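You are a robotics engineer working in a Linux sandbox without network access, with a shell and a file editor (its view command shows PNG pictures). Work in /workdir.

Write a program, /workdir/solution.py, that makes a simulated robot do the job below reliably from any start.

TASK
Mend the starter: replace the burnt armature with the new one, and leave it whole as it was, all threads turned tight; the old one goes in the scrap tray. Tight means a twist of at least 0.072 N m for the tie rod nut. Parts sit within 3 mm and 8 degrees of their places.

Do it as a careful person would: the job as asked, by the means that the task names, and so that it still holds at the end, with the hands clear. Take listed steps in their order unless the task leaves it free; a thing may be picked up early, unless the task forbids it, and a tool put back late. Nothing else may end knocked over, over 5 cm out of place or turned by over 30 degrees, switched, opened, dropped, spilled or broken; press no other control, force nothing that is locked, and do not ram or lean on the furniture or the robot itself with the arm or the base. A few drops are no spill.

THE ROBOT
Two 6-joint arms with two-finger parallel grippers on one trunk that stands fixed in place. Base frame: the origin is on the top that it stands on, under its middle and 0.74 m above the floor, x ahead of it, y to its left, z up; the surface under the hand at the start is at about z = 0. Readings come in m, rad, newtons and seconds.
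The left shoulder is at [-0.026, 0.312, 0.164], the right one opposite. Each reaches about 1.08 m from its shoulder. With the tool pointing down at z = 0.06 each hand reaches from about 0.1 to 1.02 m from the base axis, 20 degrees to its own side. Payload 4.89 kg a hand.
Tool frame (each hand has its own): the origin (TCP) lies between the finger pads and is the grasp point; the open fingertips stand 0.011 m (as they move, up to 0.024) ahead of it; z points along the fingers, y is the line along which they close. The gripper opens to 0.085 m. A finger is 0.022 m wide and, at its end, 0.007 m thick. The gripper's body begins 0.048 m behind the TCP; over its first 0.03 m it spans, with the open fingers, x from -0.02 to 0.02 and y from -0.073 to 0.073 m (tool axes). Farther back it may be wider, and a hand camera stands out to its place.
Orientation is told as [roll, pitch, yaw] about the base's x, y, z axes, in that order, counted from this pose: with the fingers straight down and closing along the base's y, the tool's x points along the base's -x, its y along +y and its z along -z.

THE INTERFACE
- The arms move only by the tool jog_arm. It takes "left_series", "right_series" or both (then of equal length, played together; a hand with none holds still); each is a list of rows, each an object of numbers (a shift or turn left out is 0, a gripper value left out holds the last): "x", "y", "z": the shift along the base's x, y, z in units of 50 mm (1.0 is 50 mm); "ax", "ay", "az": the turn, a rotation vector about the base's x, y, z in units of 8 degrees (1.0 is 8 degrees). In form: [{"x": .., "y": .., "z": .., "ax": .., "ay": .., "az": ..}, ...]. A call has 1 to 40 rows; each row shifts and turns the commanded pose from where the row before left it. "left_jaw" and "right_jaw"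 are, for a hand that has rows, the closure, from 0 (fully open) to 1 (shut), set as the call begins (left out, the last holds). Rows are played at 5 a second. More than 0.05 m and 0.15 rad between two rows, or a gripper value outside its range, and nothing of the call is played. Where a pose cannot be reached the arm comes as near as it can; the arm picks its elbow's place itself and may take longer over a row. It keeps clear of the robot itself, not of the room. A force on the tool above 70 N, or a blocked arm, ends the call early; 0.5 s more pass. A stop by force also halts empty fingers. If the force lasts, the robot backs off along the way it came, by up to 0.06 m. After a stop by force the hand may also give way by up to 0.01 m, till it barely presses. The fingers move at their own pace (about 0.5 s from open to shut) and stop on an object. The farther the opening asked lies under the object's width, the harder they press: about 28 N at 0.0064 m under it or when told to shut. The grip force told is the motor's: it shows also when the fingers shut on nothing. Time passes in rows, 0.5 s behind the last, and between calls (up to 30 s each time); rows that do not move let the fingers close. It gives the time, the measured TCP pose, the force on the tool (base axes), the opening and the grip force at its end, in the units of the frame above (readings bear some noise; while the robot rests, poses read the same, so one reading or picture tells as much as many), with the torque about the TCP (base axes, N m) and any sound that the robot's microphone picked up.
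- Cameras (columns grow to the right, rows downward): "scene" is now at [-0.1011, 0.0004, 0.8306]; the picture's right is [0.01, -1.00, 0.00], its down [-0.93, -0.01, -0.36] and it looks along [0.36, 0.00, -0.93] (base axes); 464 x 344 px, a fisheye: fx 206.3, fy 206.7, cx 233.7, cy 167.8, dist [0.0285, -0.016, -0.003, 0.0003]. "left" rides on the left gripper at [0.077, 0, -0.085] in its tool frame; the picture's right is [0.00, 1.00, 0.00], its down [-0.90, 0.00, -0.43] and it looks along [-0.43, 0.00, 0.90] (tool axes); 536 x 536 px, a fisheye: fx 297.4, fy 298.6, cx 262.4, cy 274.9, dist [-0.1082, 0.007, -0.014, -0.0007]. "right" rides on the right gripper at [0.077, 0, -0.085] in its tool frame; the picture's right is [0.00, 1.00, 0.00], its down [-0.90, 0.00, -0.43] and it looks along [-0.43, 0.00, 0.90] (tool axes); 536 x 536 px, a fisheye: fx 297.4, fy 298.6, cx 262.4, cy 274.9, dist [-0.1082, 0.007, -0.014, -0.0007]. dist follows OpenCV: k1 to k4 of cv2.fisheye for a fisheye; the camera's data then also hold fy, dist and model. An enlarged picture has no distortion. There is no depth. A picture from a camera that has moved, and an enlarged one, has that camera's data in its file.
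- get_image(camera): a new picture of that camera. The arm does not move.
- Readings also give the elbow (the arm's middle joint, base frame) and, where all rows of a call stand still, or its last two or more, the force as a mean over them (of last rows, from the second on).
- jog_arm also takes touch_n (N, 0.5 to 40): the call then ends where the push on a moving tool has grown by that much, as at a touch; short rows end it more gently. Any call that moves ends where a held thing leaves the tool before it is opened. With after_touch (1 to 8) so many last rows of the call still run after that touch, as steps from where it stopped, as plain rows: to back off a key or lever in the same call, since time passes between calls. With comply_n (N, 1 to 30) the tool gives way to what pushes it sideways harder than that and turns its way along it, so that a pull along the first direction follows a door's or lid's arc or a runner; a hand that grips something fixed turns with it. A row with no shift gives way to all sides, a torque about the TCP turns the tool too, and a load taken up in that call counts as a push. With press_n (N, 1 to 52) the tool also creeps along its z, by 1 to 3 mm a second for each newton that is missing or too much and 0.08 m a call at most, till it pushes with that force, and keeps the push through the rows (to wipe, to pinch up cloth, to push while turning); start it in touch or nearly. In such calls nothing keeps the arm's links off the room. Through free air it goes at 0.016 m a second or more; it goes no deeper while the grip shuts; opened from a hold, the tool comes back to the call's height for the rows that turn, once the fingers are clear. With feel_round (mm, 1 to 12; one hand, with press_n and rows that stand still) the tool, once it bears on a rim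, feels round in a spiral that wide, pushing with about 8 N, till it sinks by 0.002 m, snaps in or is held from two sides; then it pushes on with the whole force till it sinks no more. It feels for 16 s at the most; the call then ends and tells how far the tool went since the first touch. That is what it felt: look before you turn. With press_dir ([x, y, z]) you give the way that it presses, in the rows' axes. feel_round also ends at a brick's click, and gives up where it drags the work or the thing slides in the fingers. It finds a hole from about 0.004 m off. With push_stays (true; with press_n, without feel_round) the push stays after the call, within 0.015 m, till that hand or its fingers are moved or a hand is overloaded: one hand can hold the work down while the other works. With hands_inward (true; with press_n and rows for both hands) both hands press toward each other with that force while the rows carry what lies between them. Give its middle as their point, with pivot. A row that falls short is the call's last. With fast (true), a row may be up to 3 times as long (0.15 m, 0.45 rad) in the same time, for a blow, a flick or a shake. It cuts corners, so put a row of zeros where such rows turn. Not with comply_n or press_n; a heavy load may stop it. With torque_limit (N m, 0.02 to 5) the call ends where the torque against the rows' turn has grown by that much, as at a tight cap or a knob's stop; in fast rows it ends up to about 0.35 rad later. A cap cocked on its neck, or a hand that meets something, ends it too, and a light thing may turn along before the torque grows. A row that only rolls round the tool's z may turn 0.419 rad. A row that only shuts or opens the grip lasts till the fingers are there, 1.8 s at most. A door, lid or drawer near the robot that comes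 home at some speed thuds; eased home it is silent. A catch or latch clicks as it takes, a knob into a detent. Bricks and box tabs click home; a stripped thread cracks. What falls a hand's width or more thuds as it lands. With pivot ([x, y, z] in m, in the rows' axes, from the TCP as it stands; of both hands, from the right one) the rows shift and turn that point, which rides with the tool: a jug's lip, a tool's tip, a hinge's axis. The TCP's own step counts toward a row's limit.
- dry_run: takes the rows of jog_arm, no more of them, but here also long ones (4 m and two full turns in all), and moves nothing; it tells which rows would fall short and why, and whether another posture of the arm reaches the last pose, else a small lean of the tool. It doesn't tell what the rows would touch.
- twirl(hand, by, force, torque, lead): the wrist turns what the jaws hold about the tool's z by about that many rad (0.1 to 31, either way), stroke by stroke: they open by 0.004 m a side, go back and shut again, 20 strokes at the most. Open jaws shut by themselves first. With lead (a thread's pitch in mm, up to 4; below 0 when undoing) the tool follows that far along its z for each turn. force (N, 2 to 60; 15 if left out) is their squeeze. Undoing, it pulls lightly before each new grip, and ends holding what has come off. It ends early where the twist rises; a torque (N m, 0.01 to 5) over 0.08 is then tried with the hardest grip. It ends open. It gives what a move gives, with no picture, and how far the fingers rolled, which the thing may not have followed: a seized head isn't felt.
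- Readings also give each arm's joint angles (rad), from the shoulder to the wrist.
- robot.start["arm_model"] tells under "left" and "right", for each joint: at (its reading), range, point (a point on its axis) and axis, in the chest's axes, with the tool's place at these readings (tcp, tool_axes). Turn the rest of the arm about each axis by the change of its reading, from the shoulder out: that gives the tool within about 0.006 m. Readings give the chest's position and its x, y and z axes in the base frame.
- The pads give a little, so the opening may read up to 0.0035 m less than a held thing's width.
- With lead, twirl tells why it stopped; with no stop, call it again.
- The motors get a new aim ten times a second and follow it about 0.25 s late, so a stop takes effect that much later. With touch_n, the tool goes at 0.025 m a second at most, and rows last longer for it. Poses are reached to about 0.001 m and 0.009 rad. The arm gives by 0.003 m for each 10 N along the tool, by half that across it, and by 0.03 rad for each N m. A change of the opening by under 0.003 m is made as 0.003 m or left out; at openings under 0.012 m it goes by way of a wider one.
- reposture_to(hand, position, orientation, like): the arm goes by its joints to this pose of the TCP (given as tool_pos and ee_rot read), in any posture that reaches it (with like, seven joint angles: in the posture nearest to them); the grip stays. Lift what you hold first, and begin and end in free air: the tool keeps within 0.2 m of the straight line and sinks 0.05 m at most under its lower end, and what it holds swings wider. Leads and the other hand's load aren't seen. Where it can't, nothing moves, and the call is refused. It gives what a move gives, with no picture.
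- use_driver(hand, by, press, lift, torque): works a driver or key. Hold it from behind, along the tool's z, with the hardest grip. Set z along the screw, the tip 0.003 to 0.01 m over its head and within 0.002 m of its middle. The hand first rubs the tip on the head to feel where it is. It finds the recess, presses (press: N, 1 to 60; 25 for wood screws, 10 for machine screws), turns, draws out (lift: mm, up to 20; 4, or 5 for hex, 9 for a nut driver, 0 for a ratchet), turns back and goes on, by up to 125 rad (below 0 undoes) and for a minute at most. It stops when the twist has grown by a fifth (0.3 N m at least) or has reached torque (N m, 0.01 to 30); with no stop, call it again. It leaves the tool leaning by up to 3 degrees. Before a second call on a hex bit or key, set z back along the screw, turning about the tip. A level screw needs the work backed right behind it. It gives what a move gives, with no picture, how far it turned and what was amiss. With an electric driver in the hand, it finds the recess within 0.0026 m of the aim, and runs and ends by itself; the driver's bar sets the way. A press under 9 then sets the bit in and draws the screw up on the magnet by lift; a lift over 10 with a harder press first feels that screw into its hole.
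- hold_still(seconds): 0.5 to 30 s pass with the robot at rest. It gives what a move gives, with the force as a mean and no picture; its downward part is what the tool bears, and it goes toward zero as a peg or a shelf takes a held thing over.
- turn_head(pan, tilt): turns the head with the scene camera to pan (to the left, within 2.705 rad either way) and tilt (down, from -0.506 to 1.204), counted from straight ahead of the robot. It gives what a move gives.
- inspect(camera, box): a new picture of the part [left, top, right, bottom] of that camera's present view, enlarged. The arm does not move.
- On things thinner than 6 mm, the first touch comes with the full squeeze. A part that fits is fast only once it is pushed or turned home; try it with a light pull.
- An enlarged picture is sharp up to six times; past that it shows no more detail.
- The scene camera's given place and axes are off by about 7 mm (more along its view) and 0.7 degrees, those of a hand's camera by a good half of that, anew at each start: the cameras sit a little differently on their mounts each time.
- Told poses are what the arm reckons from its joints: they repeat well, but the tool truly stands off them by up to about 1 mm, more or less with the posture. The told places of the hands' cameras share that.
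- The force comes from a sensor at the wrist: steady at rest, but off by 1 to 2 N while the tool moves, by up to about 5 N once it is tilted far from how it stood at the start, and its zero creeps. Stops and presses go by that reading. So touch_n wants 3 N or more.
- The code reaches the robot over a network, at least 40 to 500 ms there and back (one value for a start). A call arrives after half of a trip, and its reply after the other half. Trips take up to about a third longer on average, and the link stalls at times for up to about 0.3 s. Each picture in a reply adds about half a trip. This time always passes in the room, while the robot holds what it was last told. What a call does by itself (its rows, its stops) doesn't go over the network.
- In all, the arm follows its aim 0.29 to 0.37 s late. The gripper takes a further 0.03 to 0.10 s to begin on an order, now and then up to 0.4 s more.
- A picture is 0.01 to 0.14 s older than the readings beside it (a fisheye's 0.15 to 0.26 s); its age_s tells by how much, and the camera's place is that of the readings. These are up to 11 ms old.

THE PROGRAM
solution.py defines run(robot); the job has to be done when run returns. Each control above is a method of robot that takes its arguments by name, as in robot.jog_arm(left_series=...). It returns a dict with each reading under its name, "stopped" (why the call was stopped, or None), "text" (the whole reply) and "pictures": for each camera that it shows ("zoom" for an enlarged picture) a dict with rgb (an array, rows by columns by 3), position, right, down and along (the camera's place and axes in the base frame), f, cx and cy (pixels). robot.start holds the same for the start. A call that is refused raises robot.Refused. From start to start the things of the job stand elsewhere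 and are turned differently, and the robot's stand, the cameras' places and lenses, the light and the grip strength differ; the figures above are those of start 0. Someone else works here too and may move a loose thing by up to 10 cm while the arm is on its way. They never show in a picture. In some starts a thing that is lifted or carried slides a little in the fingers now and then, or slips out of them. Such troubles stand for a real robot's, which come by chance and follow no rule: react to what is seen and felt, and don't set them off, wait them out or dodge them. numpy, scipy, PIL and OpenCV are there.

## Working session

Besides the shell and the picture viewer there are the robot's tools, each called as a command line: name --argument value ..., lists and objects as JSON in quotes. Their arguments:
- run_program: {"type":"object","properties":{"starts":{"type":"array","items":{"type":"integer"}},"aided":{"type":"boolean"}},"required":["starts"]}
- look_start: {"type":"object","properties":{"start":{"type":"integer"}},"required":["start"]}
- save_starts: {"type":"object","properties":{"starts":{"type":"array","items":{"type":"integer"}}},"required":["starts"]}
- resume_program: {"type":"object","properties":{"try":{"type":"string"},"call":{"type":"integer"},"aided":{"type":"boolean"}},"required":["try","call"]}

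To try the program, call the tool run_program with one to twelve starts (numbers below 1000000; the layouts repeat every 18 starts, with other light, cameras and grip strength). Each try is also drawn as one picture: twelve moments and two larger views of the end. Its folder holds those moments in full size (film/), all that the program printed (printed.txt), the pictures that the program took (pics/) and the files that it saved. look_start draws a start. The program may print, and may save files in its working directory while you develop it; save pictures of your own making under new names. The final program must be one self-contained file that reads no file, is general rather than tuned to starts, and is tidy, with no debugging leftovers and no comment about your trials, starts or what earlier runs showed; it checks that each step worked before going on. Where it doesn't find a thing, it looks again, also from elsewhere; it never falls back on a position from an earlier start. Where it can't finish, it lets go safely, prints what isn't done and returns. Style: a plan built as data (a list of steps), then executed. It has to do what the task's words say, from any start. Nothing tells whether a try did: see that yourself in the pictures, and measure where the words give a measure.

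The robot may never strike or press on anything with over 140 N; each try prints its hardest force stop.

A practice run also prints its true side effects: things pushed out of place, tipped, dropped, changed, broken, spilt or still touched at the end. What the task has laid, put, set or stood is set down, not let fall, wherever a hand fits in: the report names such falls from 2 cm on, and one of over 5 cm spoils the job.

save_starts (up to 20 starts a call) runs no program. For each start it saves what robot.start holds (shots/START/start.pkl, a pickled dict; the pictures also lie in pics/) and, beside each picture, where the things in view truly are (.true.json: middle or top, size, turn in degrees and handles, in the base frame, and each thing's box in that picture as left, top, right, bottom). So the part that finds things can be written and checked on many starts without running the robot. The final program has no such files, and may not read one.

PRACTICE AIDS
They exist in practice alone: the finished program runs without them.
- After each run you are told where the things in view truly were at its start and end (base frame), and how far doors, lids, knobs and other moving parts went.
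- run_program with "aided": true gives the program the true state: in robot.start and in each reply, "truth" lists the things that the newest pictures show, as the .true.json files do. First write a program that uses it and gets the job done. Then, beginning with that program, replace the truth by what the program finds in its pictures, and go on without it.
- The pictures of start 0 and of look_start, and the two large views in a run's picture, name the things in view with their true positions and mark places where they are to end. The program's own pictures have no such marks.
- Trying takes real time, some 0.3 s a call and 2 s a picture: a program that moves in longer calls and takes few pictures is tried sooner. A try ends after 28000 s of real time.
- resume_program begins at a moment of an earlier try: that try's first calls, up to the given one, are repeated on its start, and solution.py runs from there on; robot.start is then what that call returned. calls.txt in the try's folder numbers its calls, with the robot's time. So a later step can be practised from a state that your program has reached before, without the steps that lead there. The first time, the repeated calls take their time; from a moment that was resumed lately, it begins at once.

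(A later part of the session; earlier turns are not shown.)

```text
grip W53 t 47.5 p [0.464, -0.3113, 0.1105] r [0.004, -0.002, -0.003] F [-0.6, 0.4, 0.9] M [0.01, 0.0, 0.01] w 0.0218 gf 29.5 STOP None
up W56 t 49.6 p [0.4642, -0.3106, 0.2695] r [-0.005, 0.004, 0.005] F [0.0, 0.1, -5.6] M [-0.02, 0.02, -0.01] w 0.0218 gf 30.1 STOP None
  MOVED up 7.0 new armature ([0.464, -0.311, 0.054], 141.0, 0) -> ([0.465, -0.311, 0.213], 142.0, 0)
carried W60 t 51.4 p [0.3548, -0.2856, 0.27] r [0.004, -0.001, -0.005] F [-0.2, 0.2, -5.0] M [-0.03, 0.0, -0.01] w 0.0218 gf 30.2 STOP None
back W64 t 54.6 p [0.4633, -0.3108, 0.1254] r [-0.002, 0.0, 0.002] F [-0.4, -0.2, -4.8] M [0.02, -0.04, 0.02] w 0.0218 gf 29.6 STOP None
  MOVED back 7.0 new armature ([0.465, -0.311, 0.213], 142.0, 0) -> ([0.463, -0.31, 0.069], 142.0, 1)
down W69 t 57.7 p [0.4643, -0.3107, 0.1106] r [-0.002, 0.0, 0.002] F [-0.6, 0.2, -4.7] M [-0.04, -0.06, 0.0] w 0.0218 gf 29.8 STOP stopped in row 10 (right hand): the force on the tool changed by as mu
grip W70 t 59.6 p [0.4643, -0.3107, 0.1103] r [-0.002, 0.0, 0.002] F [-0.5, 0.1, -0.1] M [-0.01, -0.05, 0.0] w 0.0503 gf 0.1 STOP None
  MOVED left 7.0 new armature ([0.463, -0.31, 0.069], 142.0, 1) -> ([0.464, -0.31, 0.054], 142.0, 0)
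   err [-0.4  0.6  0.2] [-2. -0.  2.]
   err [0.5 0.  0.1] [-2.  2.  2.]
   err [0.5 0.  0.2] [-2.  2.  2.]
grip W81 t 71.0 p [0.4631, -0.3102, 0.1095] r [0.007, -0.004, -0.007] F [-0.5, 0.0, 1.0] M [0.0, -0.08, 0.0] w 0.0218 gf 29.8 STOP None
up W83 t 73.1 p [0.4641, -0.3108, 0.2701] r [0.0, 0.0, 0.003] F [-0.5, -0.3, -5.6] M [0.04, -0.06, -0.02] w 0.0218 gf 29.6 STOP None
  MOVED up 7.0 new armature ([0.464, -0.31, 0.054], 142.0, 0) -> ([0.465, -0.311, 0.215], 143.0, 1)
carried W87 t 75.0 p [0.3555, -0.2848, 0.2695] r [0.0, 0.002, 0.002] F [-0.1, 0.0, -5.1] M [0.0, 0.01, -0.01] w 0.0218 gf 29.8 STOP None
back W91 t 78.2 p [0.4636, -0.3098, 0.1257] r [-0.003, 0.0, -0.004] F [-0.7, 0.1, -4.4] M [-0.02, -0.09, 0.01] w 0.0218 gf 30.6 STOP None
  MOVED back 7.0 new armature ([0.465, -0.311, 0.215], 143.0, 1) -> ([0.464, -0.31, 0.07], 143.0, 1)
down W96 t 81.3 p [0.4639, -0.3094, 0.1097] r [-0.003, 0.0, 0.005] F [-0.8, 0.3, -4.7] M [-0.04, -0.1, 0.02] w 0.0218 gf 30.0 STOP stopped in row 10 (right hand): the force on the tool changed by as mu
grip W98 t 83.2 p [0.4639, -0.3094, 0.1094] r [-0.003, 0.0, 0.005] F [-0.8, 0.0, 0.2] M [0.0, -0.1, 0.01] w 0.0503 gf 0.0 STOP None
  MOVED left 7.0 new armature ([0.464, -0.31, 0.07], 143.0, 1) -> ([0.464, -0.311, 0.054], 144.0, 0)

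start 7: the program ran to its end; ended at 80 s after 57 calls; force stops 0; side effects: none; picture: runs/010_start7/film.png
truly, at the start (base frame, m): new armature middle [0.141, -0.236, 0.054], turned 138.0 degrees; brush plate middle [0.255, -0.235, 0.099], turned -90.0 degrees; end cover middle [0.255, -0.235, 0.118], turned -90.0 degrees; tie rod nut middle [0.255, -0.196, 0.134], turned -90.0 degrees; tie rod nut middle [0.255, -0.274, 0.134], turned -90.0 degrees; scrap top [0.281, -0.397, 0.004], turned -91.0 degrees; armature stand middle [0.34, -0.04, 0.015], turned -90.0 degrees; starter motor leaflet middle [0.532, -0.254, 0.133], turned -88.0 degrees; thrust collar middle [0.36, 0.115, 0.022], turned -90.0 degrees; starter case middle [0.255, -0.235, 0.071], turned -90.0 degrees; black gear middle [0.277, 0.135, 0.019], turned -90.0 degrees; thrust collar middle [0.36, 0.177, 0.022], turned -90.0 degrees; scrap tray middle [0.281, -0.397, 0.02], turned -91.0 degrees; shaft nut middle [0.18, 0.145, 0.018], turned -90.0 degrees; bronze bush middle [0.355, 0.238, 0.02], turned -90.0 degrees
truly, at the end (base frame, m): new armature middle [0.143, -0.236, 0.054], turned 138.0 degrees; brush plate middle [0.255, -0.235, 0.099], turned -90.0 degrees; end cover middle [0.255, -0.235, 0.118], turned -90.0 degrees; tie rod nut middle [0.255, -0.196, 0.134], turned -90.0 degrees; tie rod nut middle [0.255, -0.274, 0.134], turned -90.0 degrees; scrap top [0.281, -0.397, 0.004], turned -91.0 degrees; starter case middle [0.255, -0.235, 0.071], turned -90.0 degrees; scrap tray middle [0.281, -0.397, 0.02], turned -91.0 degrees; armature stand middle [0.34, -0.04, 0.015], turned -90.0 degrees; starter motor leaflet middle [0.532, -0.254, 0.133],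 turned -88.0 degrees; shaft nut middle [0.18, 0.145, 0.018], turned -90.0 degrees; black gear middle [0.277, 0.135, 0.019], turned -90.0 degrees; thrust collar middle [0.36, 0.115, 0.022], turned -90.0 degrees
. -2.  5.]
grip W45 t 41.4 p [0.141, -0.2359, 0.1097] r [0.005, 0.003, 1.567] F [-1.1, -0.1, 1.9] M [0.08, -0.02, 0.0] w 0.022 gf 40.7 STOP None
up W48 t 43.4 p [0.141, -0.2356, 0.2693] r [-0.002, 0.004, 1.567] F [-0.6, -0.7, -5.3] M [0.1, -0.1, 0.0] w 0.022 gf 40.7 STOP None
  MOVED up 43.4 new armature ([0.141, -0.236, 0.054], 138.0, 0) -> ([0.142, -0.236, 0.214], 138.0, 0)
carried W51 t 45.3 p [0.2544, -0.135, 0.2703] r [-0.004, 0.002, 1.574] F [-0.4, -0.8, -4.4] M [0.11, -0.08, 0.0] w 0.022 gf 41.2 STOP None
back W56 t 48.5 p [0.1414, -0.236, 0.1252] r [0.005, 0.002, 1.566] F [-0.3, -0.6, -4.6] M [0.09, -0.05, 0.01] w 0.022 gf 41.4 STOP None
  MOVED back 48.5 new armature ([0.142, -0.236, 0.214], 138.0, 0) -> ([0.141, -0.236, 0.07], 138.0, 0)
down W60 t 51.6 p [0.1414, -0.2356, 0.1099] r [-0.005, -0.002, 1.574] F [-0.8, -0.3, -5.0] M [0.05, -0.12, 0.0] w 0.022 gf 40.5 STOP stopped in row 11 (left hand): the force on the tool changed by as muc
grip W62 t 53.4 p [0.1414, -0.2357, 0.1101] r [-0.007, -0.002, 1.574] F [-0.9, -1.0, -0.1] M [0.14, -0.12, 0.0] w 0.0504 gf 0.0 STOP None
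  MOVED left 54.8 new armature ([0.141, -0.236, 0.07], 138.0, 0) -> ([0.143, -0.235, 0.054], 138.0, 0)
   err [ 0.3  0.2 -0.3] [ 2. -0. -2.]
   err [-0.2 -0.6  1. ] [ 0.  0. -2.]
   err [ 0.5  0.1 -0.1] [ 0.  0. -2.]
grip W75 t 65.9 p [0.1427, -0.2342, 0.1093] r [0.0, 0.0, 0.007] F [-0.2, -0.1, 1.5] M [-0.02, -0.04, -0.01] w 0.022 gf 40.5 STOP None
up W78 t 67.9 p [0.1422, -0.2348, 0.2693] r [0.002, 0.0, -0.002] F [-1.0, -0.1, -6.0] M [0.03, -0.16, -0.01] w 0.022 gf 41.0 STOP None
  MOVED up 67.9 new armature ([0.143, -0.235, 0.054], 138.0, 0) -> ([0.142, -0.235, 0.214], 138.0, 0)
carried W82 t 69.9 p [0.2555, -0.135, 0.2706] r [0.0, 0.0, -0.002] F [-0.1, -0.2, -5.3] M [0.02, -0.04, 0.0] w 0.022 gf 41.1 STOP None
back W86 t 73.2 p [0.1435, -0.2356, 0.1253] r [-0.007, 0.005, 0.007] F [0.1, -0.9, -5.3] M [0.14, 0.01, 0.01] w 0.022 gf 40.3 STOP None
  MOVED back 73.2 new armature ([0.142, -0.235, 0.214], 138.0, 0) -> ([0.143, -0.236, 0.07], 138.0, 1)
down W91 t 76.4 p [0.1436, -0.2357, 0.1094] r [0.002, 0.0, -0.002] F [0.2, -0.2, -4.5] M [0.03, 0.03, 0.02] w 0.022 gf 41.1 STOP stopped in row 11 (left hand): the force on the tool changed by as muc
grip W92 t 78.2 p [0.1435, -0.2357, 0.1096] r [0.002, 0.0, -0.002] F [-0.2, -0.1, -0.1] M [0.01, -0.04, 0.01] w 0.0504 gf 0.0 STOP None
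  MOVED left 79.5 new armature ([0.143, -0.236, 0.07], 138.0, 1) -> ([0.143, -0.236, 0.054], 138.0, 0)

start 8: the program ran to its end; ended at 34 s after 21 calls; force stops 0; side effects: none; picture: runs/010_start8/film.png
truly, at the start (base frame, m): new armature middle [0.335, -0.145, 0.02], turned 87.0 degrees; brush plate middle [0.355, -0.285, 0.099], turned -90.0 degrees; end cover middle [0.355, -0.285, 0.118], turned -90.0 degrees; tie rod nut middle [0.355, -0.246, 0.134], turned -90.0 degrees; tie rod nut middle [0.355, -0.324, 0.134], turned -90.0 degrees; scrap top [0.373, -0.483, 0.004], turned -90.0 degrees; starter motor leaflet middle [0.629, -0.219, 0.133], turned -90.0 degrees; scrap tray middle [0.373, -0.483, 0.02], turned -90.0 degrees; starter case middle [0.355, -0.285, 0.071], turned -90.0 degrees; armature stand middle [0.432, -0.07, 0.015], turned -83.0 degrees; thrust collar middle [0.46, 0.065, 0.022], turned -90.0 degrees; thrust collar middle [0.46, 0.127, 0.022], turned -90.0 degrees; black gear middle [0.377, 0.085, 0.019], turned -90.0 degrees; bronze bush middle [0.455, 0.188, 0.02], turned -90.0 degrees; small splined gear middle [0.37, 0.18, 0.019], turned -90.0 degrees; shaft nut middle [0.28, 0.095, 0.018], turned -90.0 degrees
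truly, at the end (base frame, m): new armature middle [0.335, -0.145, 0.02], turned 87.0 degrees; brush plate middle [0.355, -0.285, 0.099], turned -90.0 degrees; end cover middle [0.355, -0.285, 0.118], turned -90.0 degrees; tie rod nut middle [0.355, -0.246, 0.134], turned -90.0 degrees; tie rod nut middle [0.355, -0.324, 0.134], turned -90.0 degrees; scrap top [0.373, -0.483, 0.004], turned -90.0 degrees; starter case middle [0.355, -0.285, 0.071], turned -90.0 degrees; scrap tray middle [0.373, -0.483, 0.02], turned -90.0 degrees; starter motor leaflet middle [0.629, -0.219, 0.133], turned -90.0 degrees; armature stand middle [0.432, -0.07, 0.015], turned -83.0 degrees; thrust collar middle [0.46, 0.065, 0.022], turned -90.0 degrees; black gear middle [0.377, 0.085, 0.019], turned -90.0 degrees; shaft nut middle [0.28, 0.095, 0.018], turned -90.0 degrees
 W5 t 5.3 p [0.329, -0.3303, 0.6497] r [-0.002, -0.004, 0.0] F [-0.2, 0.7, -0.1] M [-0.1, 0.01, -0.01] w 0.0852 gf 0.1 STOP None
 W8 t 7.8 p [0.1303, -0.1198, 0.6895] r [0.0, 0.002, 0.904] F [-0.2, 0.4, 0.0] M [-0.06, -0.02, 0.0] w 0.0852 gf 0.1 STOP None
cal W36 t 28.6 p [0.3543, -0.2848, 0.18] r [-0.003, -0.002, -1.565] F [-0.5, -0.7, -0.3] M [0.09, -0.06, -0.01] w 0.0852 gf 0.1 STOP None

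start 12: the program ran to its end; ended at 74 s after 57 calls; force stops 0; side effects: none; picture: runs/010_start12/film.png
truly, at the start (base frame, m): new armature middle [0.125, -0.169, 0.054], turned -120.0 degrees; brush plate middle [0.255, -0.235, 0.099], turned -90.0 degrees; end cover middle [0.255, -0.235, 0.118], turned -90.0 degrees; tie rod nut middle [0.255, -0.196, 0.134], turned -90.0 degrees; tie rod nut middle [0.255, -0.274, 0.134], turned -90.0 degrees; scrap top [0.267, -0.402, 0.004], turned -88.0 degrees; scrap tray middle [0.267, -0.402, 0.02], turned -88.0 degrees; starter case middle [0.255, -0.235, 0.071], turned -90.0 degrees; starter motor leaflet middle [0.537, -0.103, 0.133], turned -90.0 degrees; armature stand middle [0.34, -0.04, 0.015], turned -90.0 degrees; thrust collar middle [0.36, 0.115, 0.022], turned -90.0 degrees; black gear middle [0.277, 0.135, 0.019], turned -90.0 degrees; thrust collar middle [0.36, 0.177, 0.022], turned -90.0 degrees
truly, at the end (base frame, m): new armature middle [0.124, -0.169, 0.054], turned -121.0 degrees; brush plate middle [0.255, -0.235, 0.099], turned -90.0 degrees; end cover middle [0.255, -0.235, 0.118], turned -90.0 degrees; tie rod nut middle [0.255, -0.196, 0.134], turned -90.0 degrees; scrap top [0.267, -0.402, 0.004], turned -88.0 degrees; starter case middle [0.255, -0.235, 0.071], turned -90.0 degrees; armature stand middle [0.34, -0.04, 0.015], turned -90.0 degrees; scrap tray middle [0.267, -0.402, 0.02], turned -88.0 degrees; shaft nut middle [0.18, 0.145, 0.018], turned -90.0 degrees; black gear middle [0.277, 0.135, 0.019], turned -90.0 degrees; thrust collar middle [0.36, 0.115, 0.022], turned -90.0 degrees; starter motor leaflet middle [0.537, -0.103, 0.133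], turned -90.0 degrees; seal sleeve middle [0.18, 0.225, 0.017], turned -90.0 degrees
3.]
grip W45 t 39.1 p [0.1255, -0.1688, 0.1098] r [0.0, 0.0, 0.003] F [0.4, 0.0, 0.7] M [-0.01, 0.01, 0.0] w 0.0217 gf 29.8 STOP None
up W48 t 41.1 p [0.1247, -0.1682, 0.2698] r [-0.002, 0.0, -0.005] F [0.3, 0.2, -5.3] M [-0.03, 0.02, -0.01] w 0.0217 gf 30.0 STOP None
  MOVED up 41.1 new armature ([0.125, -0.169, 0.054], -120.0, 0) -> ([0.124, -0.168, 0.214], -121.0, 0)
carried W51 t 42.9 p [0.2557, -0.1358, 0.2704] r [-0.003, 0.005, 0.004] F [-0.2, 0.4, -4.7] M [-0.06, -0.06, 0.01] w 0.0217 gf 29.9 STOP None
back W56 t 46.0 p [0.1257, -0.1694, 0.1254] r [-0.005, -0.004, -0.004] F [0.3, 0.0, -4.2] M [0.03, 0.03, 0.02] w 0.0217 gf 29.4 STOP None
  MOVED back 46.0 new armature ([0.124, -0.168, 0.214], -121.0, 0) -> ([0.125, -0.17, 0.069], -121.0, 0)
down W60 t 48.9 p [0.125, -0.1686, 0.1101] r [0.0, 0.002, 0.004] F [-0.1, 0.7, -4.7] M [-0.1, -0.04, 0.0] w 0.0217 gf 29.7 STOP stopped in row 10 (left hand): the force on the tool changed by as muc
grip W62 t 50.7 p [0.1251, -0.169, 0.1097] r [0.0, 0.002, 0.004] F [0.0, 0.3, 0.4] M [-0.06, -0.03, 0.02] w 0.0505 gf 0.0 STOP None
  MOVED left 52.0 new armature ([0.125, -0.17, 0.069], -121.0, 0) -> ([0.124, -0.168, 0.054], -121.0, 0)
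   err [-0.7  0.6  0. ] [-5. -5. -5.]
   err [ 0.  -0.1  0. ] [-2.  2.  4.]
   err [0. 0. 0.] [-2.  2.  4.]
grip W73 t 60.9 p [0.124, -0.1678, 0.1102] r [0.007, -0.003, -0.005] F [0.1, 0.3, 1.3] M [-0.03, 0.02, 0.02] w 0.0217 gf 29.3 STOP None
up W76 t 62.9 p [0.1244, -0.1679, 0.2693] r [0.002, 0.003, 0.002] F [0.1, 0.3, -5.5] M [-0.03, 0.0, 0.01] w 0.0217 gf 29.5 STOP None
  MOVED up 62.9 new armature ([0.124, -0.168, 0.054], -121.0, 0) -> ([0.124, -0.168, 0.214], -120.0, 1)
carried W79 t 64.7 p [0.2548, -0.1351, 0.2696] r [-0.005, -0.002, 0.002] F [-0.4, 0.4, -4.6] M [-0.06, -0.08, -0.02] w 0.0217 gf 29.6 STOP None
back W83 t 67.9 p [0.124, -0.1681, 0.1247] r [-0.009, 0.0, 0.004] F [0.0, 0.5, -4.6] M [-0.08, -0.02, 0.01] w 0.0217 gf 29.8 STOP None
  MOVED back 67.9 new armature ([0.124, -0.168, 0.214], -120.0, 1) -> ([0.124, -0.169, 0.069], -120.0, 1)
down W88 t 70.8 p [0.1235, -0.1681, 0.1098] r [0.0, -0.004, -0.003] F [0.2, 0.2, -4.4] M [-0.01, 0.01, 0.03] w 0.0217 gf 30.0 STOP stopped in row 10 (left hand): the force on the tool changed by as muc
grip W90 t 72.6 p [0.1235, -0.1681, 0.11] r [0.0, -0.002, -0.003] F [0.2, 0.6, 0.6] M [-0.07, 0.03, 0.02] w 0.0505 gf 0.1 STOP None
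  MOVED left 74.0 new armature ([0.124, -0.169, 0.069], -120.0, 1) -> ([0.124, -0.169, 0.054], -121.0, 0)

start 16: the program crashed; ended at 10 s after 6 calls; force stops 0; side effects: none; picture: runs/010_start16/film.png
truly, at the start (base frame, m): new armature middle [0.307, -0.309, 0.054], turned -8.0 degrees; brush plate middle [0.305, -0.435, 0.099], turned -90.0 degrees; end cover middle [0.305, -0.435, 0.118], turned -90.0 degrees; tie rod nut middle [0.305, -0.396, 0.134], turned -90.0 degrees; scrap top [0.318, -0.61, 0.004], turned -98.0 degrees; thrust collar middle [0.41, -0.023, 0.022], turned -90.0 degrees; bronze bush middle [0.405, 0.038, 0.02], turned -90.0 degrees; thrust collar middle [0.41, -0.085, 0.022], turned -90.0 degrees; mainshaft leaflet middle [0.609, 0.15, 0.133], turned -90.0 degrees; black gear middle [0.327, -0.065, 0.019], turned -90.0 degrees; small splined gear middle [0.32, 0.03, 0.019], turned -90.0 degrees; gearbox mainshaft middle [0.315, 0.15, 0.104], turned -90.0 degrees; scrap tray middle [0.318, -0.61, 0.02], turned -98.0 degrees; seal sleeve middle [0.23, 0.025, 0.017], turned -90.0 degrees; shaft nut middle [0.23, -0.055, 0.018], turned -90.0 degrees; armature stand middle [0.39, -0.24, 0.015], turned -90.0 degrees
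truly, at the end (base frame, m): new armature middle [0.307, -0.309, 0.054], turned -8.0 degrees; brush plate middle [0.305, -0.435, 0.099], turned -90.0 degrees; end cover middle [0.305, -0.435, 0.118], turned -90.0 degrees; tie rod nut middle [0.305, -0.396, 0.134], turned -90.0 degrees; tie rod nut middle [0.305, -0.474, 0.134], turned -90.0 degrees; scrap top [0.318, -0.61, 0.004], turned -98.0 degrees; gearbox mainshaft middle [0.315, 0.15, 0.104], turned -90.0 degrees; double sliding gear middle [0.32, 0.27, 0.029], turned -90.0 degrees; bronze bush middle [0.405, 0.038, 0.02], turned -90.0 degrees; small splined gear middle [0.32, 0.03, 0.019], turned -90.0 degrees; mainshaft leaflet middle [0.609, 0.15, 0.133], turned -90.0 degrees; thrust collar middle [0.41, -0.023, 0.022], turned -90.0 degrees; seal sleeve middle [0.23, 0.025, 0.017], turned -90.0 degrees; black gear middle [0.327, -0.065, 0.019], turned -90.0 degrees; large golden gear middle [0.327, 0.365, 0.019], turned -90.0 degrees; thrust collar middle [0.41, -0.085, 0.022], turned -90.0 degrees
 W5 t 5.4 p [0.3296, -0.3308, 0.6503] r [-0.004, -0.004, 0.0] F [0.1, 0.7, 0.2] M [-0.07, 0.02, -0.01] w 0.0851 gf 0.1 STOP None
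 W7 t 7.9 p [0.1306, -0.1201, 0.6905] r [0.002, 0.005, 0.899] F [0.3, -0.4, -0.1] M [0.1, 0.03, 0.0] w 0.0851 gf 0.1 STOP None
Traceback (most recent call last):
  File "solution.py", line 93, in run
    C=np.array(K['starter case'][0]);C[2]=0
               ~^^^^^^^^^^^^^^^^
KeyError: 'starter case'

start 20: the program ran to its end; ended at 77 s after 57 calls; force stops 0; side effects: none; picture: runs/010_start20/film.png
truly, at the start (base frame, m): new armature middle [0.477, -0.193, 0.054], turned 134.0 degrees; brush plate middle [0.355, -0.235, 0.099], turned -90.0 degrees; end cover middle [0.355, -0.235, 0.118], turned -90.0 degrees; tie rod nut middle [0.355, -0.196, 0.134], turned -90.0 degrees; tie rod nut middle [0.355, -0.274, 0.134], turned -90.0 degrees; scrap top [0.412, -0.407, 0.004], turned -84.0 degrees; starter motor leaflet middle [0.63, -0.181, 0.133], turned -92.0 degrees; armature stand middle [0.44, -0.04, 0.015], turned -90.0 degrees; thrust collar middle [0.46, 0.115, 0.022], turned -90.0 degrees; starter case middle [0.355, -0.235, 0.071], turned -90.0 degrees; thrust collar middle [0.46, 0.177, 0.022], turned -90.0 degrees; scrap tray middle [0.412, -0.407, 0.02], turned -84.0 degrees; black gear middle [0.377, 0.135, 0.019], turned -90.0 degrees; bronze bush middle [0.455, 0.238, 0.02], turned -90.0 degrees
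truly, at the end (base frame, m): new armature middle [0.476, -0.192, 0.054], turned 134.0 degrees; brush plate middle [0.355, -0.235, 0.099], turned -90.0 degrees; end cover middle [0.355, -0.235, 0.118], turned -90.0 degrees; tie rod nut middle [0.355, -0.196, 0.134], turned -90.0 degrees; tie rod nut middle [0.355, -0.274, 0.134], turned -90.0 degrees; scrap top [0.412, -0.407, 0.004], turned -84.0 degrees; starter motor leaflet middle [0.63, -0.181, 0.133], turned -92.0 degrees; starter case middle [0.355, -0.235, 0.071], turned -90.0 degrees; armature stand middle [0.44, -0.04, 0.015], turned -90.0 degrees; scrap tray middle [0.412, -0.407, 0.02], turned -84.0 degrees; thrust collar middle [0.46, 0.115, 0.022], turned -90.0 degrees; black gear middle [0.377, 0.135, 0.019], turned -90.0 degrees; thrust collar middle [0.46, 0.177, 0.022], turned -90.0 degrees; shaft nut middle [0.28, 0.145, 0.018], turned -90.0 degrees
 4. -2.]
grip W44 t 40.8 p [0.4766, -0.1931, 0.1092] r [-0.003, -0.003, 0.007] F [0.0, -0.7, 0.4] M [0.09, 0.0, 0.01] w 0.022 gf 41.7 STOP None
up W46 t 42.8 p [0.4768, -0.1926, 0.27] r [-0.004, -0.002, -0.002] F [0.1, -0.4, -5.4] M [0.07, 0.02, -0.02] w 0.022 gf 41.7 STOP None
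  MOVED up 42.8 new armature ([0.477, -0.193, 0.054], 134.0, 0) -> ([0.477, -0.192, 0.215], 133.0, 0)
carried W50 t 44.7 p [0.3552, -0.1354, 0.2701] r [-0.002, 0.002, -0.002] F [0.5, -0.4, -4.6] M [0.08, 0.09, -0.01] w 0.022 gf 41.5 STOP None
back W54 t 48.1 p [0.4772, -0.193, 0.1251] r [-0.002, -0.002, -0.002] F [0.1, 0.2, -4.2] M [-0.01, 0.02, 0.01] w 0.022 gf 41.4 STOP None
  MOVED back 48.1 new armature ([0.477, -0.192, 0.215], 133.0, 0) -> ([0.477, -0.193, 0.07], 133.0, 0)
down W58 t 51.2 p [0.4763, -0.1926, 0.1093] r [-0.002, 0.0, 0.007] F [0.1, -0.3, -4.3] M [0.05, 0.01, 0.0] w 0.022 gf 41.6 STOP stopped in row 11 (left hand): the force on the tool changed by as muc
grip W60 t 53.1 p [0.4763, -0.1927, 0.1094] r [-0.002, 0.0, 0.007] F [-0.3, -0.3, 0.3] M [0.05, -0.03, 0.01] w 0.0505 gf 0.1 STOP None
  MOVED left 54.5 new armature ([0.477, -0.193, 0.07], 133.0, 0) -> ([0.476, -0.192, 0.054], 134.0, 0)
   err [-0.2 -0.2  0.6] [-7.  4.  5.]
   err [-0.5 -0.3 -0.6] [-0. -2. -4.]
   err [0.8 0.  0.6] [ 0. -2.  5.]
grip W71 t 63.5 p [0.4757, -0.1922, 0.1099] r [0.003, 0.003, -0.004] F [-0.1, -0.6, 1.3] M [0.01, 0.02, 0.01] w 0.022 gf 41.8 STOP None
up W73 t 65.5 p [0.4755, -0.1919, 0.2694] r [0.0, -0.002, 0.003] F [-0.3, -0.7, -5.5] M [0.11, -0.02, 0.01] w 0.022 gf 41.7 STOP None
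  MOVED up 65.5 new armature ([0.476, -0.192, 0.054], 134.0, 0) -> ([0.476, -0.192, 0.214], 134.0, 0)
carried W76 t 67.4 p [0.3549, -0.1351, 0.2701] r [0.0, -0.002, 0.003] F [0.0, -0.8, -4.3] M [0.13, 0.02, 0.0] w 0.022 gf 41.8 STOP None
back W81 t 70.6 p [0.4762, -0.1931, 0.1261] r [-0.009, -0.002, 0.004] F [-0.7, 0.0, -4.5] M [0.05, -0.05, 0.0] w 0.022 gf 42.0 STOP None
  MOVED back 70.6 new armature ([0.476, -0.192, 0.214], 134.0, 0) -> ([0.476, -0.193, 0.069], 134.0, 1)
down W85 t 73.8 p [0.4757, -0.1917, 0.1098] r [-0.003, 0.003, 0.0] F [-0.1, -0.1, -4.7] M [0.06, 0.02, -0.01] w 0.022 gf 41.7 STOP stopped in row 11 (left hand): the force on the tool changed by as muc
grip W87 t 75.6 p [0.4756, -0.1918, 0.1099] r [-0.002, 0.003, 0.0] F [-0.6, -0.7, 0.1] M [0.1, -0.08, -0.01] w 0.0505 gf 0.1 STOP None
  MOVED left 77.0 new armature ([0.476, -0.193, 0.069], 134.0, 1) -> ([0.476, -0.192, 0.054], 134.0, 0)

start 21: the program ran to its end; ended at 71 s after 57 calls; force stops 0; side effects: none; picture: runs/010_start21/film.png
truly, at the start (base frame, m): new armature middle [0.246, -0.083, 0.054], turned -14.0 degrees; brush plate middle [0.305, -0.235, 0.099], turned -90.0 degrees; end cover middle [0.305, -0.235, 0.118], turned -90.0 degrees; tie rod nut middle [0.305, -0.196, 0.134], turned -90.0 degrees; tie rod nut middle [0.305, -0.274, 0.134], turned -90.0 degrees; scrap top [0.371, -0.419, 0.004], turned -99.0 degrees; starter motor leaflet middle [0.586, -0.26, 0.133], turned -87.0 degrees; armature stand middle [0.39, -0.04, 0.015], turned -90.0 degrees; thrust collar middle [0.41, 0.115, 0.022], turned -90.0 degrees; black gear middle [0.327, 0.135, 0.019], turned -90.0 degrees; starter case middle [0.305, -0.235, 0.071], turned -90.0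 degrees; scrap tray middle [0.371, -0.419, 0.02], turned -99.0 degrees; thrust collar middle [0.41, 0.177, 0.022], turned -90.0 degrees; shaft nut middle [0.23, 0.145, 0.018], turned -90.0 degrees; small splined gear middle [0.32, 0.23, 0.019], turned -90.0 degrees; bronze bush middle [0.405, 0.238, 0.02], turned -90.0 degrees
truly, at the end (base frame, m): new armature middle [0.245, -0.084, 0.054], turned -13.0 degrees; brush plate middle [0.305, -0.235, 0.099], turned -90.0 degrees; end cover middle [0.305, -0.235, 0.118], turned -90.0 degrees; tie rod nut middle [0.305, -0.196, 0.134], turned -90.0 degrees; tie rod nut middle [0.305, -0.274, 0.134], turned -90.0 degrees; scrap top [0.371, -0.419, 0.004], turned -99.0 degrees; starter case middle [0.305, -0.235, 0.071], turned -90.0 degrees; armature stand middle [0.39, -0.04, 0.015], turned -90.0 degrees; shaft nut middle [0.23, 0.145, 0.018], turned -90.0 degrees; black gear middle [0.327, 0.135, 0.019], turned -90.0 degrees; thrust collar middle [0.41, 0.115, 0.022], turned -90.0 degrees; thrust collar middle [0.41, 0.177, 0.022], turned -90.0 degrees; seal sleeve middle [0.23, 0.225, 0.017], turned -90.0 degrees; small splined gear middle [0.32, 0.23, 0.019], turned -90.0 degrees; starter motor leaflet middle [0.586, -0.26, 0.133], turned -87.0 degrees; bronze bush middle [0.405, 0.238, 0.02], turned -90.0 degrees
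 W42 t 38.1 p [0.2455, -0.083, 0.1084] r [0.005, 0.0, -0.003] F [-1.1, 0.9, 0.3] M [0.02, -0.01, 0.0] w 0.0217 gf 25.7 STOP None
up W44 t 40.1 p [0.2453, -0.083, 0.2701] r [0.003, -0.002, -0.003] F [0.1, 0.0, -4.8] M [0.01, 0.04, 0.0] w 0.0217 gf 26.2 STOP None
  MOVED up 40.1 new armature ([0.246, -0.083, 0.054], -14.0, 0) -> ([0.246, -0.083, 0.216], -14.0, 0)
carried W47 t 41.3 p [0.305, -0.1351, 0.2693] r [-0.003, 0.003, 0.005] F [0.2, 0.1, -4.9] M [-0.03, 0.07, 0.01] w 0.0217 gf 25.7 STOP None
back W51 t 44.0 p [0.2458, -0.0831, 0.1251] r [-0.007, -0.002, -0.004] F [-0.4, -0.1, -4.3] M [0.01, -0.02, 0.01] w 0.0217 gf 25.8 STOP None
  MOVED back 44.0 new armature ([0.246, -0.083, 0.216], -14.0, 0) -> ([0.246, -0.084, 0.071], -14.0, 1)
down W56 t 47.0 p [0.2461, -0.083, 0.1086] r [-0.005, -0.002, 0.005] F [0.0, 0.7, -4.5] M [-0.08, 0.05, 0.02] w 0.0217 gf 26.5 STOP stopped in row 11 (left hand): the force on the tool changed by as muc
grip W58 t 48.7 p [0.2462, -0.0831, 0.1087] r [0.0, 0.005, 0.005] F [-0.2, 0.7, 0.6] M [-0.09, 0.0, -0.01] w 0.0503 gf 0.1 STOP None
  MOVED left 50.1 new armature ([0.246, -0.084, 0.071], -14.0, 1) -> ([0.246, -0.084, 0.054], -13.0, 0)
   err [ 0.2  0.5 -0.4] [ 2.  3. -2.]
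   err [-0.6  0.   0.5] [ 2.  2. -2.]
   err [-0.5  0.2  0.3] [-1. -5. -1.]
grip W70 t 58.7 p [0.2465, -0.0841, 0.109] r [0.005, 0.004, -0.002] F [0.0, 0.4, 1.4] M [0.13, 0.06, 0.03] w 0.0217 gf 25.7 STOP None
up W73 t 60.7 p [0.2464, -0.0841, 0.2694] r [-0.003, -0.004, -0.002] F [-0.5, -0.1, -5.4] M [-0.01, -0.05, 0.0] w 0.0217 gf 25.3 STOP None
  MOVED up 60.7 new armature ([0.246, -0.084, 0.054], -13.0, 0) -> ([0.246, -0.084, 0.214], -13.0, 0)
carried W77 t 61.9 p [0.3048, -0.1351, 0.2698] r [-0.005, 0.002, 0.003] F [-0.2, -0.1, -5.1] M [0.0, -0.02, 0.02] w 0.0217 gf 25.8 STOP None
back W81 t 64.6 p [0.2464, -0.0845, 0.125] r [-0.001, 0.004, -0.002] F [0.1, 0.3, -4.2] M [-0.05, 0.04, 0.01] w 0.0217 gf 25.9 STOP None
  MOVED back 64.6 new armature ([0.246, -0.084, 0.214], -13.0, 0) -> ([0.245, -0.085, 0.07], -13.0, 0)
down W86 t 67.5 p [0.2464, -0.0844, 0.1095] r [-0.001, 0.004, -0.002] F [0.1, 0.4, -4.2] M [-0.07, 0.04, 0.02] w 0.0217 gf 25.7 STOP stopped in row 11 (left hand): the force on the tool changed by as muc
grip W88 t 69.2 p [0.2465, -0.0844, 0.1095] r [-0.001, 0.004, -0.002] F [0.1, 0.0, 0.5] M [0.01, 0.04, 0.01] w 0.0503 gf 0.1 STOP None
  MOVED left 70.6 new armature ([0.245, -0.085, 0.07], -13.0, 0) -> ([0.245, -0.084, 0.054], -13.0, 0)

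start 24: the program ran to its end; ended at 79 s after 57 calls; force stops 0; side effects: none; picture: runs/010_start24/film.png
truly, at the start (base frame, m): new armature middle [0.276, -0.114, 0.054], turned 113.0 degrees; brush plate middle [0.355, -0.235, 0.099], turned -90.0 degrees; end cover middle [0.355, -0.235, 0.118], turned -90.0 degrees; tie rod nut middle [0.355, -0.196, 0.134], turned -90.0 degrees; tie rod nut middle [0.355, -0.274, 0.134], turned -90.0 degrees; scrap top [0.381, -0.407, 0.004], turned -94.0 degrees; scrap tray middle [0.381, -0.407, 0.02], turned -94.0 degrees; starter case middle [0.355, -0.235, 0.071], turned -90.0 degrees; starter motor leaflet middle [0.641, -0.157, 0.133], turned -85.0 degrees; armature stand middle [0.44, -0.04, 0.015], turned -90.0 degrees; thrust collar middle [0.46, 0.115, 0.022], turned -90.0 degrees; black gear middle [0.377, 0.135, 0.019], turned -90.0 degrees; thrust collar middle [0.46, 0.177, 0.022], turned -90.0 degrees
truly, at the end (base frame, m): new armature middle [0.277, -0.115, 0.054], turned 112.0 degrees; brush plate middle [0.355, -0.235, 0.099], turned -90.0 degrees; end cover middle [0.355, -0.235, 0.118], turned -90.0 degrees; tie rod nut middle [0.355, -0.196, 0.134], turned -90.0 degrees; tie rod nut middle [0.355, -0.274, 0.134], turned -90.0 degrees; scrap top [0.381, -0.407, 0.004], turned -94.0 degrees; starter case middle [0.355, -0.235, 0.071], turned -90.0 degrees; armature stand middle [0.44, -0.04, 0.015], turned -90.0 degrees; shaft nut middle [0.28, 0.145, 0.018], turned -90.0 degrees; black gear middle [0.377, 0.135, 0.019], turned -90.0 degrees; thrust collar middle [0.46, 0.115, 0.022], turned -90.0 degrees; scrap tray middle [0.381, -0.407, 0.02], turned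 -94.0 degrees; starter motor leaflet middle [0.641, -0.157, 0.133], turned -85.0 degrees; seal sleeve middle [0.28, 0.225, 0.017], turned -90.0 degrees; thrust collar middle [0.46, 0.177, 0.022], turned -90.0 degrees; small splined gear middle [0.37, 0.23, 0.019], turned -90.0 degrees
[ 2. -5.  3.]
grip W49 t 41.8 p [0.2759, -0.1135, 0.1099] r [0.0, 0.005, -0.004] F [0.1, 0.7, 0.2] M [-0.08, -0.02, 0.0] w 0.022 gf 31.7 STOP None
up W52 t 44.0 p [0.2758, -0.1142, 0.2694] r [0.003, 0.002, 0.003] F [-0.2, 0.2, -5.2] M [-0.01, -0.04, 0.0] w 0.022 gf 31.7 STOP None
  MOVED up 44.0 new armature ([0.276, -0.114, 0.054], 113.0, 0) -> ([0.277, -0.114, 0.214], 113.0, 0)
carried W55 t 45.8 p [0.3554, -0.135, 0.2698] r [-0.005, -0.003, -0.003] F [0.1, 0.1, -4.9] M [-0.01, 0.0, 0.0] w 0.022 gf 31.5 STOP None
back W60 t 48.8 p [0.2753, -0.1132, 0.1246] r [-0.003, 0.002, -0.003] F [0.0, 0.8, -5.1] M [-0.09, 0.01, 0.01] w 0.022 gf 32.0 STOP None
  MOVED back 48.8 new armature ([0.277, -0.114, 0.214], 113.0, 0) -> ([0.276, -0.114, 0.069], 113.0, 0)
down W65 t 52.0 p [0.2769, -0.1146, 0.1097] r [-0.002, 0.004, -0.003] F [-0.4, 0.9, -2.8] M [-0.12, -0.05, 0.01] w 0.022 gf 31.5 STOP stopped in row 10 (left hand): the force on the tool changed by as muc
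grip W67 t 54.0 p [0.2769, -0.1146, 0.1097] r [-0.002, 0.004, -0.003] F [-0.3, 1.0, 0.4] M [-0.15, -0.03, 0.0] w 0.0504 gf 0.0 STOP None
  MOVED left 55.5 new armature ([0.276, -0.114, 0.069], 113.0, 0) -> ([0.277, -0.115, 0.054], 113.0, 0)
   err [ 0.  -0.1 -0.4] [2. 5. 3.]
   err [-0.3  0.  -0.4] [-3. -0.  5.]
   err [-0.4 -0.3  0.8] [-5. -3. -5.]
grip W81 t 64.9 p [0.2772, -0.1149, 0.1096] r [0.005, 0.0, 0.005] F [0.0, -0.4, 0.8] M [-0.06, -0.02, 0.01] w 0.022 gf 32.0 STOP None
up W84 t 67.0 p [0.2773, -0.1143, 0.2701] r [0.007, 0.0, -0.003] F [0.3, 0.4, -5.9] M [-0.07, 0.05, 0.01] w 0.022 gf 32.3 STOP None
  MOVED up 67.0 new armature ([0.277, -0.115, 0.054], 113.0, 0) -> ([0.277, -0.114, 0.215], 112.0, 0)
carried W87 t 68.7 p [0.3556, -0.1353, 0.2695] r [-0.003, 0.002, -0.003] F [-0.5, 0.3, -5.2] M [-0.06, -0.09, 0.01] w 0.022 gf 31.3 STOP None
back W91 t 71.9 p [0.2768, -0.1145, 0.125] r [0.0, 0.002, -0.005] F [0.4, 0.4, -4.6] M [-0.05, 0.07, 0.01] w 0.022 gf 32.3 STOP None
  MOVED back 71.9 new armature ([0.277, -0.114, 0.215], 112.0, 0) -> ([0.277, -0.115, 0.069], 112.0, 1)
down W96 t 75.3 p [0.277, -0.1147, 0.1099] r [0.0, 0.003, -0.005] F [0.5, 0.1, -5.1] M [-0.02, 0.08, 0.01] w 0.022 gf 31.7 STOP stopped in row 11 (left hand): the force on the tool changed by as muc
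grip W99 t 77.2 p [0.2771, -0.1148, 0.11] r [0.0, 0.003, -0.003] F [0.2, 0.3, -0.1] M [-0.04, 0.03, 0.0] w 0.0504 gf 0.1 STOP None
  MOVED left 78.6 new armature ([0.277, -0.115, 0.069], 112.0, 1) -> ([0.277, -0.115, 0.054], 112.0, 0)

start 27: the program ran to its end; ended at 71 s after 57 calls; force stops 0; side effects: none; picture: runs/010_start27/film.png
truly, at the start (base frame, m): new armature middle [0.423, -0.25, 0.054], turned -19.0 degrees; brush plate middle [0.305, -0.285, 0.099], turned -90.0 degrees; end cover middle [0.305, -0.285, 0.118], turned -90.0 degrees; tie rod nut middle [0.305, -0.246, 0.134], turned -90.0 degrees; tie rod nut middle [0.305, -0.324, 0.134], turned -90.0 degrees; scrap top [0.279, -0.461, 0.004], turned -94.0 degrees; starter motor leaflet middle [0.584, -0.228, 0.133], turned -89.0 degrees; armature stand middle [0.39, -0.09, 0.015], turned -90.0 degrees; thrust collar middle [0.41, 0.065, 0.022], turned -90.0 degrees; starter case middle [0.305, -0.285, 0.071], turned -90.0 degrees; thrust collar middle [0.41, 0.127, 0.022], turned -90.0 degrees; black gear middle [0.327, 0.085, 0.019], turned -90.0 degrees; bronze bush middle [0.405, 0.188, 0.02], turned -90.0 degrees; shaft nut middle [0.23, 0.095, 0.018], turned -90.0 degrees; scrap tray middle [0.279, -0.461, 0.02], turned -94.0 degrees; small splined gear middle [0.32, 0.18, 0.019], turned -90.0 degrees
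truly, at the end (base frame, m): new armature middle [0.422, -0.248, 0.054], turned -20.0 degrees; brush plate middle [0.305, -0.285, 0.099], turned -90.0 degrees; end cover middle [0.305, -0.285, 0.118], turned -90.0 degrees; tie rod nut middle [0.305, -0.246, 0.134], turned -90.0 degrees; tie rod nut middle [0.305, -0.324, 0.134], turned -90.0 degrees; scrap top [0.279, -0.461, 0.004], turned -94.0 degrees; starter motor leaflet middle [0.584, -0.228, 0.133], turned -89.0 degrees; starter case middle [0.305, -0.285, 0.071], turned -90.0 degrees; armature stand middle [0.39, -0.09, 0.015], turned -90.0 degrees; scrap tray middle [0.279, -0.461, 0.02], turned -94.0 degrees; thrust collar middle [0.41, 0.065, 0.022], turned -90.0 degrees; black gear middle [0.327, 0.085, 0.019], turned -90.0 degrees; thrust collar middle [0.41, 0.127, 0.022], turned -90.0 degrees; shaft nut middle [0.23, 0.095, 0.018], turned -90.0 degrees
0. ] [ 4. -3.  7.]
grip W40 t 37.5 p [0.4233, -0.2503, 0.1099] r [-0.003, 0.003, -0.002] F [-0.1, 0.2, 0.4] M [0.02, -0.01, 0.0] w 0.022 gf 39.0 STOP None
up W43 t 39.4 p [0.4227, -0.2499, 0.2697] r [0.005, 0.0, -0.002] F [0.0, 0.5, -5.2] M [-0.07, -0.02, -0.01] w 0.022 gf 39.6 STOP None
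  MOVED up 39.4 new armature ([0.423, -0.25, 0.054], -19.0, 0) -> ([0.423, -0.249, 0.214], -19.0, 1)
carried W46 t 41.0 p [0.3052, -0.1848, 0.2707] r [0.0, -0.004, -0.002] F [0.2, 0.0, -4.7] M [0.02, 0.02, -0.01] w 0.022 gf 40.0 STOP None
back W50 t 44.0 p [0.4231, -0.2502, 0.1262] r [-0.003, 0.003, 0.007] F [0.3, -0.1, -4.4] M [0.01, 0.02, 0.0] w 0.022 gf 40.2 STOP None
  MOVED back 44.0 new armature ([0.423, -0.249, 0.214], -19.0, 1) -> ([0.423, -0.25, 0.07], -19.0, 1)
down W54 t 46.9 p [0.4225, -0.25, 0.1101] r [0.003, 0.0, -0.002] F [0.6, -0.1, -4.7] M [0.01, 0.06, 0.02] w 0.022 gf 40.0 STOP stopped in row 11 (left hand): the force on the tool changed by as muc
grip W56 t 48.5 p [0.4225, -0.25, 0.1101] r [0.003, 0.0, -0.002] F [0.2, 0.0, -0.1] M [0.01, 0.01, 0.0] w 0.0504 gf 0.0 STOP None
  MOVED left 49.8 new armature ([0.423, -0.25, 0.07], -19.0, 1) -> ([0.423, -0.248, 0.054], -19.0, 0)
   err [-0.5  0.3 -0.3] [ 2. -1. -2.]
   err [ 0.5 -0.3 -0.2] [ 2. -1. -2.]
   err [-0.6  0.3 -0.4] [-5.  2. -2.]
grip W67 t 58.2 p [0.4233, -0.2483, 0.1102] r [0.002, -0.002, 0.007] F [0.5, 0.6, 1.1] M [-0.13, 0.08, 0.01] w 0.022 gf 40.0 STOP None
up W69 t 60.1 p [0.4227, -0.2476, 0.2696] r [0.004, -0.002, -0.002] F [0.0, 0.4, -5.9] M [-0.06, -0.02, -0.01] w 0.022 gf 39.4 STOP None
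  MOVED up 60.1 new armature ([0.423, -0.248, 0.054], -19.0, 0) -> ([0.422, -0.248, 0.214], -20.0, 0)
carried W72 t 61.8 p [0.3047, -0.1854, 0.27] r [-0.003, 0.003, -0.002] F [0.4, 0.1, -4.8] M [-0.02, 0.04, 0.01] w 0.022 gf 39.6 STOP None
back W76 t 64.7 p [0.423, -0.2477, 0.1247] r [0.003, -0.001, 0.007] F [-0.2, 0.0, -4.8] M [0.01, -0.05, 0.01] w 0.022 gf 39.8 STOP None
  MOVED back 64.7 new armature ([0.422, -0.248, 0.214], -20.0, 0) -> ([0.422, -0.248, 0.068], -19.0, 0)
down W81 t 67.5 p [0.4229, -0.2477, 0.1104] r [0.006, 0.0, -0.002] F [0.2, 0.5, -4.8] M [-0.06, 0.02, 0.02] w 0.022 gf 40.2 STOP stopped in row 10 (left hand): the force on the tool changed by as muc
grip W82 t 69.2 p [0.4231, -0.2479, 0.1104] r [0.006, 0.0, -0.002] F [-0.4, 1.0, -0.1] M [-0.14, -0.08, 0.0] w 0.0504 gf 0.1 STOP None
  MOVED left 70.5 new armature ([0.422, -0.248, 0.068], -19.0, 0) -> ([0.422, -0.248, 0.054], -20.0, 0)

start 28: the program ran to its end; ended at 70 s after 57 calls; force stops 0; side effects: none; picture: runs/010_start28/film.png
truly, at the start (base frame, m): new armature middle [0.278, -0.266, 0.054], turned 175.0 degrees; brush plate middle [0.255, -0.385, 0.099], turned -90.0 degrees; end cover middle [0.255, -0.385, 0.118], turned -90.0 degrees; tie rod nut middle [0.255, -0.346, 0.134], turned -90.0 degrees; tie rod nut middle [0.255, -0.424, 0.134], turned -90.0 degrees; scrap top [0.307, -0.565, 0.004], turned -101.0 degrees; starter case middle [0.255, -0.385, 0.071], turned -90.0 degrees; thrust collar middle [0.36, -0.035, 0.022], turned -90.0 degrees; starter motor leaflet middle [0.554, -0.338, 0.133], turned -95.0 degrees; thrust collar middle [0.36, 0.027, 0.022], turned -90.0 degrees; scrap tray middle [0.307, -0.565, 0.02], turned -101.0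 degrees; armature stand middle [0.34, -0.19, 0.015], turned -90.0 degrees; black gear middle [0.277, -0.015, 0.019], turned -90.0 degrees; bronze bush middle [0.355, 0.088, 0.02], turned -90.0 degrees; mainshaft leaflet middle [0.559, 0.2, 0.133], turned -90.0 degrees; small splined gear middle [0.27, 0.08, 0.019], turned -90.0 degrees
truly, at the end (base frame, m): new armature middle [0.277, -0.266, 0.054], turned 174.0 degrees; brush plate middle [0.255, -0.385, 0.099], turned -90.0 degrees; end cover middle [0.255, -0.385, 0.118], turned -90.0 degrees; tie rod nut middle [0.255, -0.346, 0.134], turned -90.0 degrees; tie rod nut middle [0.255, -0.424, 0.134], turned -90.0 degrees; scrap top [0.307, -0.565, 0.004], turned -101.0 degrees; starter case middle [0.255, -0.385, 0.071], turned -90.0 degrees; armature stand middle [0.34, -0.19, 0.015], turned -90.0 degrees; starter motor leaflet middle [0.554, -0.338, 0.133], turned -95.0 degrees; thrust collar middle [0.36, -0.035, 0.022], turned -90.0 degrees; black gear middle [0.277, -0.015, 0.019], turned -90.0 degrees; shaft nut middle [0.18, -0.005, 0.018], turned -90.0 degrees; thrust collar middle [0.36, 0.027, 0.022], turned -90.0 degrees; scrap tray middle [0.307, -0.565, 0.02], turned -101.0 degrees; small splined gear middle [0.27, 0.08, 0.019], turned -90.0 degrees; seal sleeve middle [0.18, 0.075, 0.017], turned -90.0 degrees
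 -6.]
grip W45 t 38.2 p [0.2778, -0.2659, 0.1096] r [-0.005, -0.004, 0.005] F [0.0, 0.1, 1.1] M [0.0, 0.01, 0.01] w 0.0221 gf 37.8 STOP None
up W48 t 40.2 p [0.2779, -0.2657, 0.2692] r [0.003, 0.005, -0.004] F [0.2, -0.4, -5.6] M [0.05, 0.03, -0.01] w 0.0221 gf 37.6 STOP None
  MOVED up 40.2 new armature ([0.278, -0.266, 0.054], 175.0, 0) -> ([0.277, -0.265, 0.214], 174.0, 1)
carried W51 t 41.3 p [0.2548, -0.2848, 0.2701] r [0.0, -0.002, 0.004] F [0.7, 0.1, -4.7] M [-0.02, 0.11, 0.0] w 0.0221 gf 37.7 STOP None
back W55 t 43.9 p [0.2783, -0.2656, 0.125] r [0.0, -0.002, -0.005] F [0.4, -0.1, -5.2] M [0.01, 0.05, 0.0] w 0.0221 gf 38.1 STOP None
  MOVED back 43.9 new armature ([0.277, -0.265, 0.214], 174.0, 1) -> ([0.278, -0.266, 0.069], 174.0, 0)
down W60 t 46.8 p [0.278, -0.2664, 0.1096] r [0.002, -0.002, -0.005] F [0.0, -0.4, -2.5] M [0.07, 0.01, 0.01] w 0.0221 gf 37.8 STOP stopped in row 11 (left hand): the force on the tool changed by as muc
grip W61 t 48.6 p [0.278, -0.2664, 0.1096] r [0.002, -0.002, -0.005] F [-0.1, -0.3, -0.1] M [0.04, 0.0, 0.01] w 0.0504 gf 0.1 STOP None
  MOVED left 49.9 new armature ([0.278, -0.266, 0.069], 174.0, 0) -> ([0.277, -0.266, 0.054], 174.0, 0)
   err [ 0.1 -0.4  0.4] [2. 2. 1.]
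   err [-0.4  0.1 -0.1] [-4. -5.  2.]
   err [-0.3 -0.2  0.2] [ 0.  2. -7.]
grip W75 t 58.4 p [0.2773, -0.2655, 0.1099] r [0.002, 0.002, 0.002] F [0.1, -0.6, 1.2] M [0.11, 0.03, 0.01] w 0.0221 gf 37.4 STOP None
up W78 t 60.4 p [0.2772, -0.2654, 0.269] r [-0.003, -0.005, 0.002] F [0.4, 0.1, -5.3] M [-0.03, 0.07, 0.0] w 0.0221 gf 37.7 STOP None
  MOVED up 60.4 new armature ([0.277, -0.266, 0.054], 174.0, 0) -> ([0.278, -0.266, 0.213], 174.0, 1)
carried W81 t 61.5 p [0.255, -0.2857, 0.2699] r [0.002, 0.002, 0.002] F [0.0, 0.2, -5.1] M [-0.04, 0.02, 0.01] w 0.0221 gf 38.0 STOP None
back W85 t 64.0 p [0.2776, -0.2651, 0.1253] r [-0.005, -0.005, -0.007] F [0.2, -0.4, -4.5] M [0.05, 0.04, 0.01] w 0.0221 gf 37.3 STOP None
  MOVED back 64.0 new armature ([0.278, -0.266, 0.213], 174.0, 1) -> ([0.278, -0.265, 0.069], 174.0, 1)
down W89 t 66.8 p [0.2774, -0.2659, 0.1101] r [0.002, 0.002, 0.002] F [0.5, -0.5, -5.1] M [0.06, 0.08, 0.01] w 0.0221 gf 38.1 STOP stopped in row 10 (left hand): the force on the tool changed by as muc
grip W91 t 68.6 p [0.2775, -0.2663, 0.1102] r [0.002, 0.002, 0.002] F [0.2, -0.5, 0.4] M [0.06, 0.04, 0.01] w 0.0504 gf 0.0 STOP None
  MOVED left 69.9 new armature ([0.278, -0.265, 0.069], 174.0, 1) -> ([0.277, -0.266, 0.054], 174.0, 0)
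```

```bash
cd /workdir; ls runs
```

```text
002_start0
003_start0
004_start0
005_start0
006_start0
007_start0
008_start0
009_start0
010_start1
010_start12
010_start16
010_start20
010_start21
010_start24
010_start27
010_start28
010_start4
010_start5
010_start7
010_start8
```

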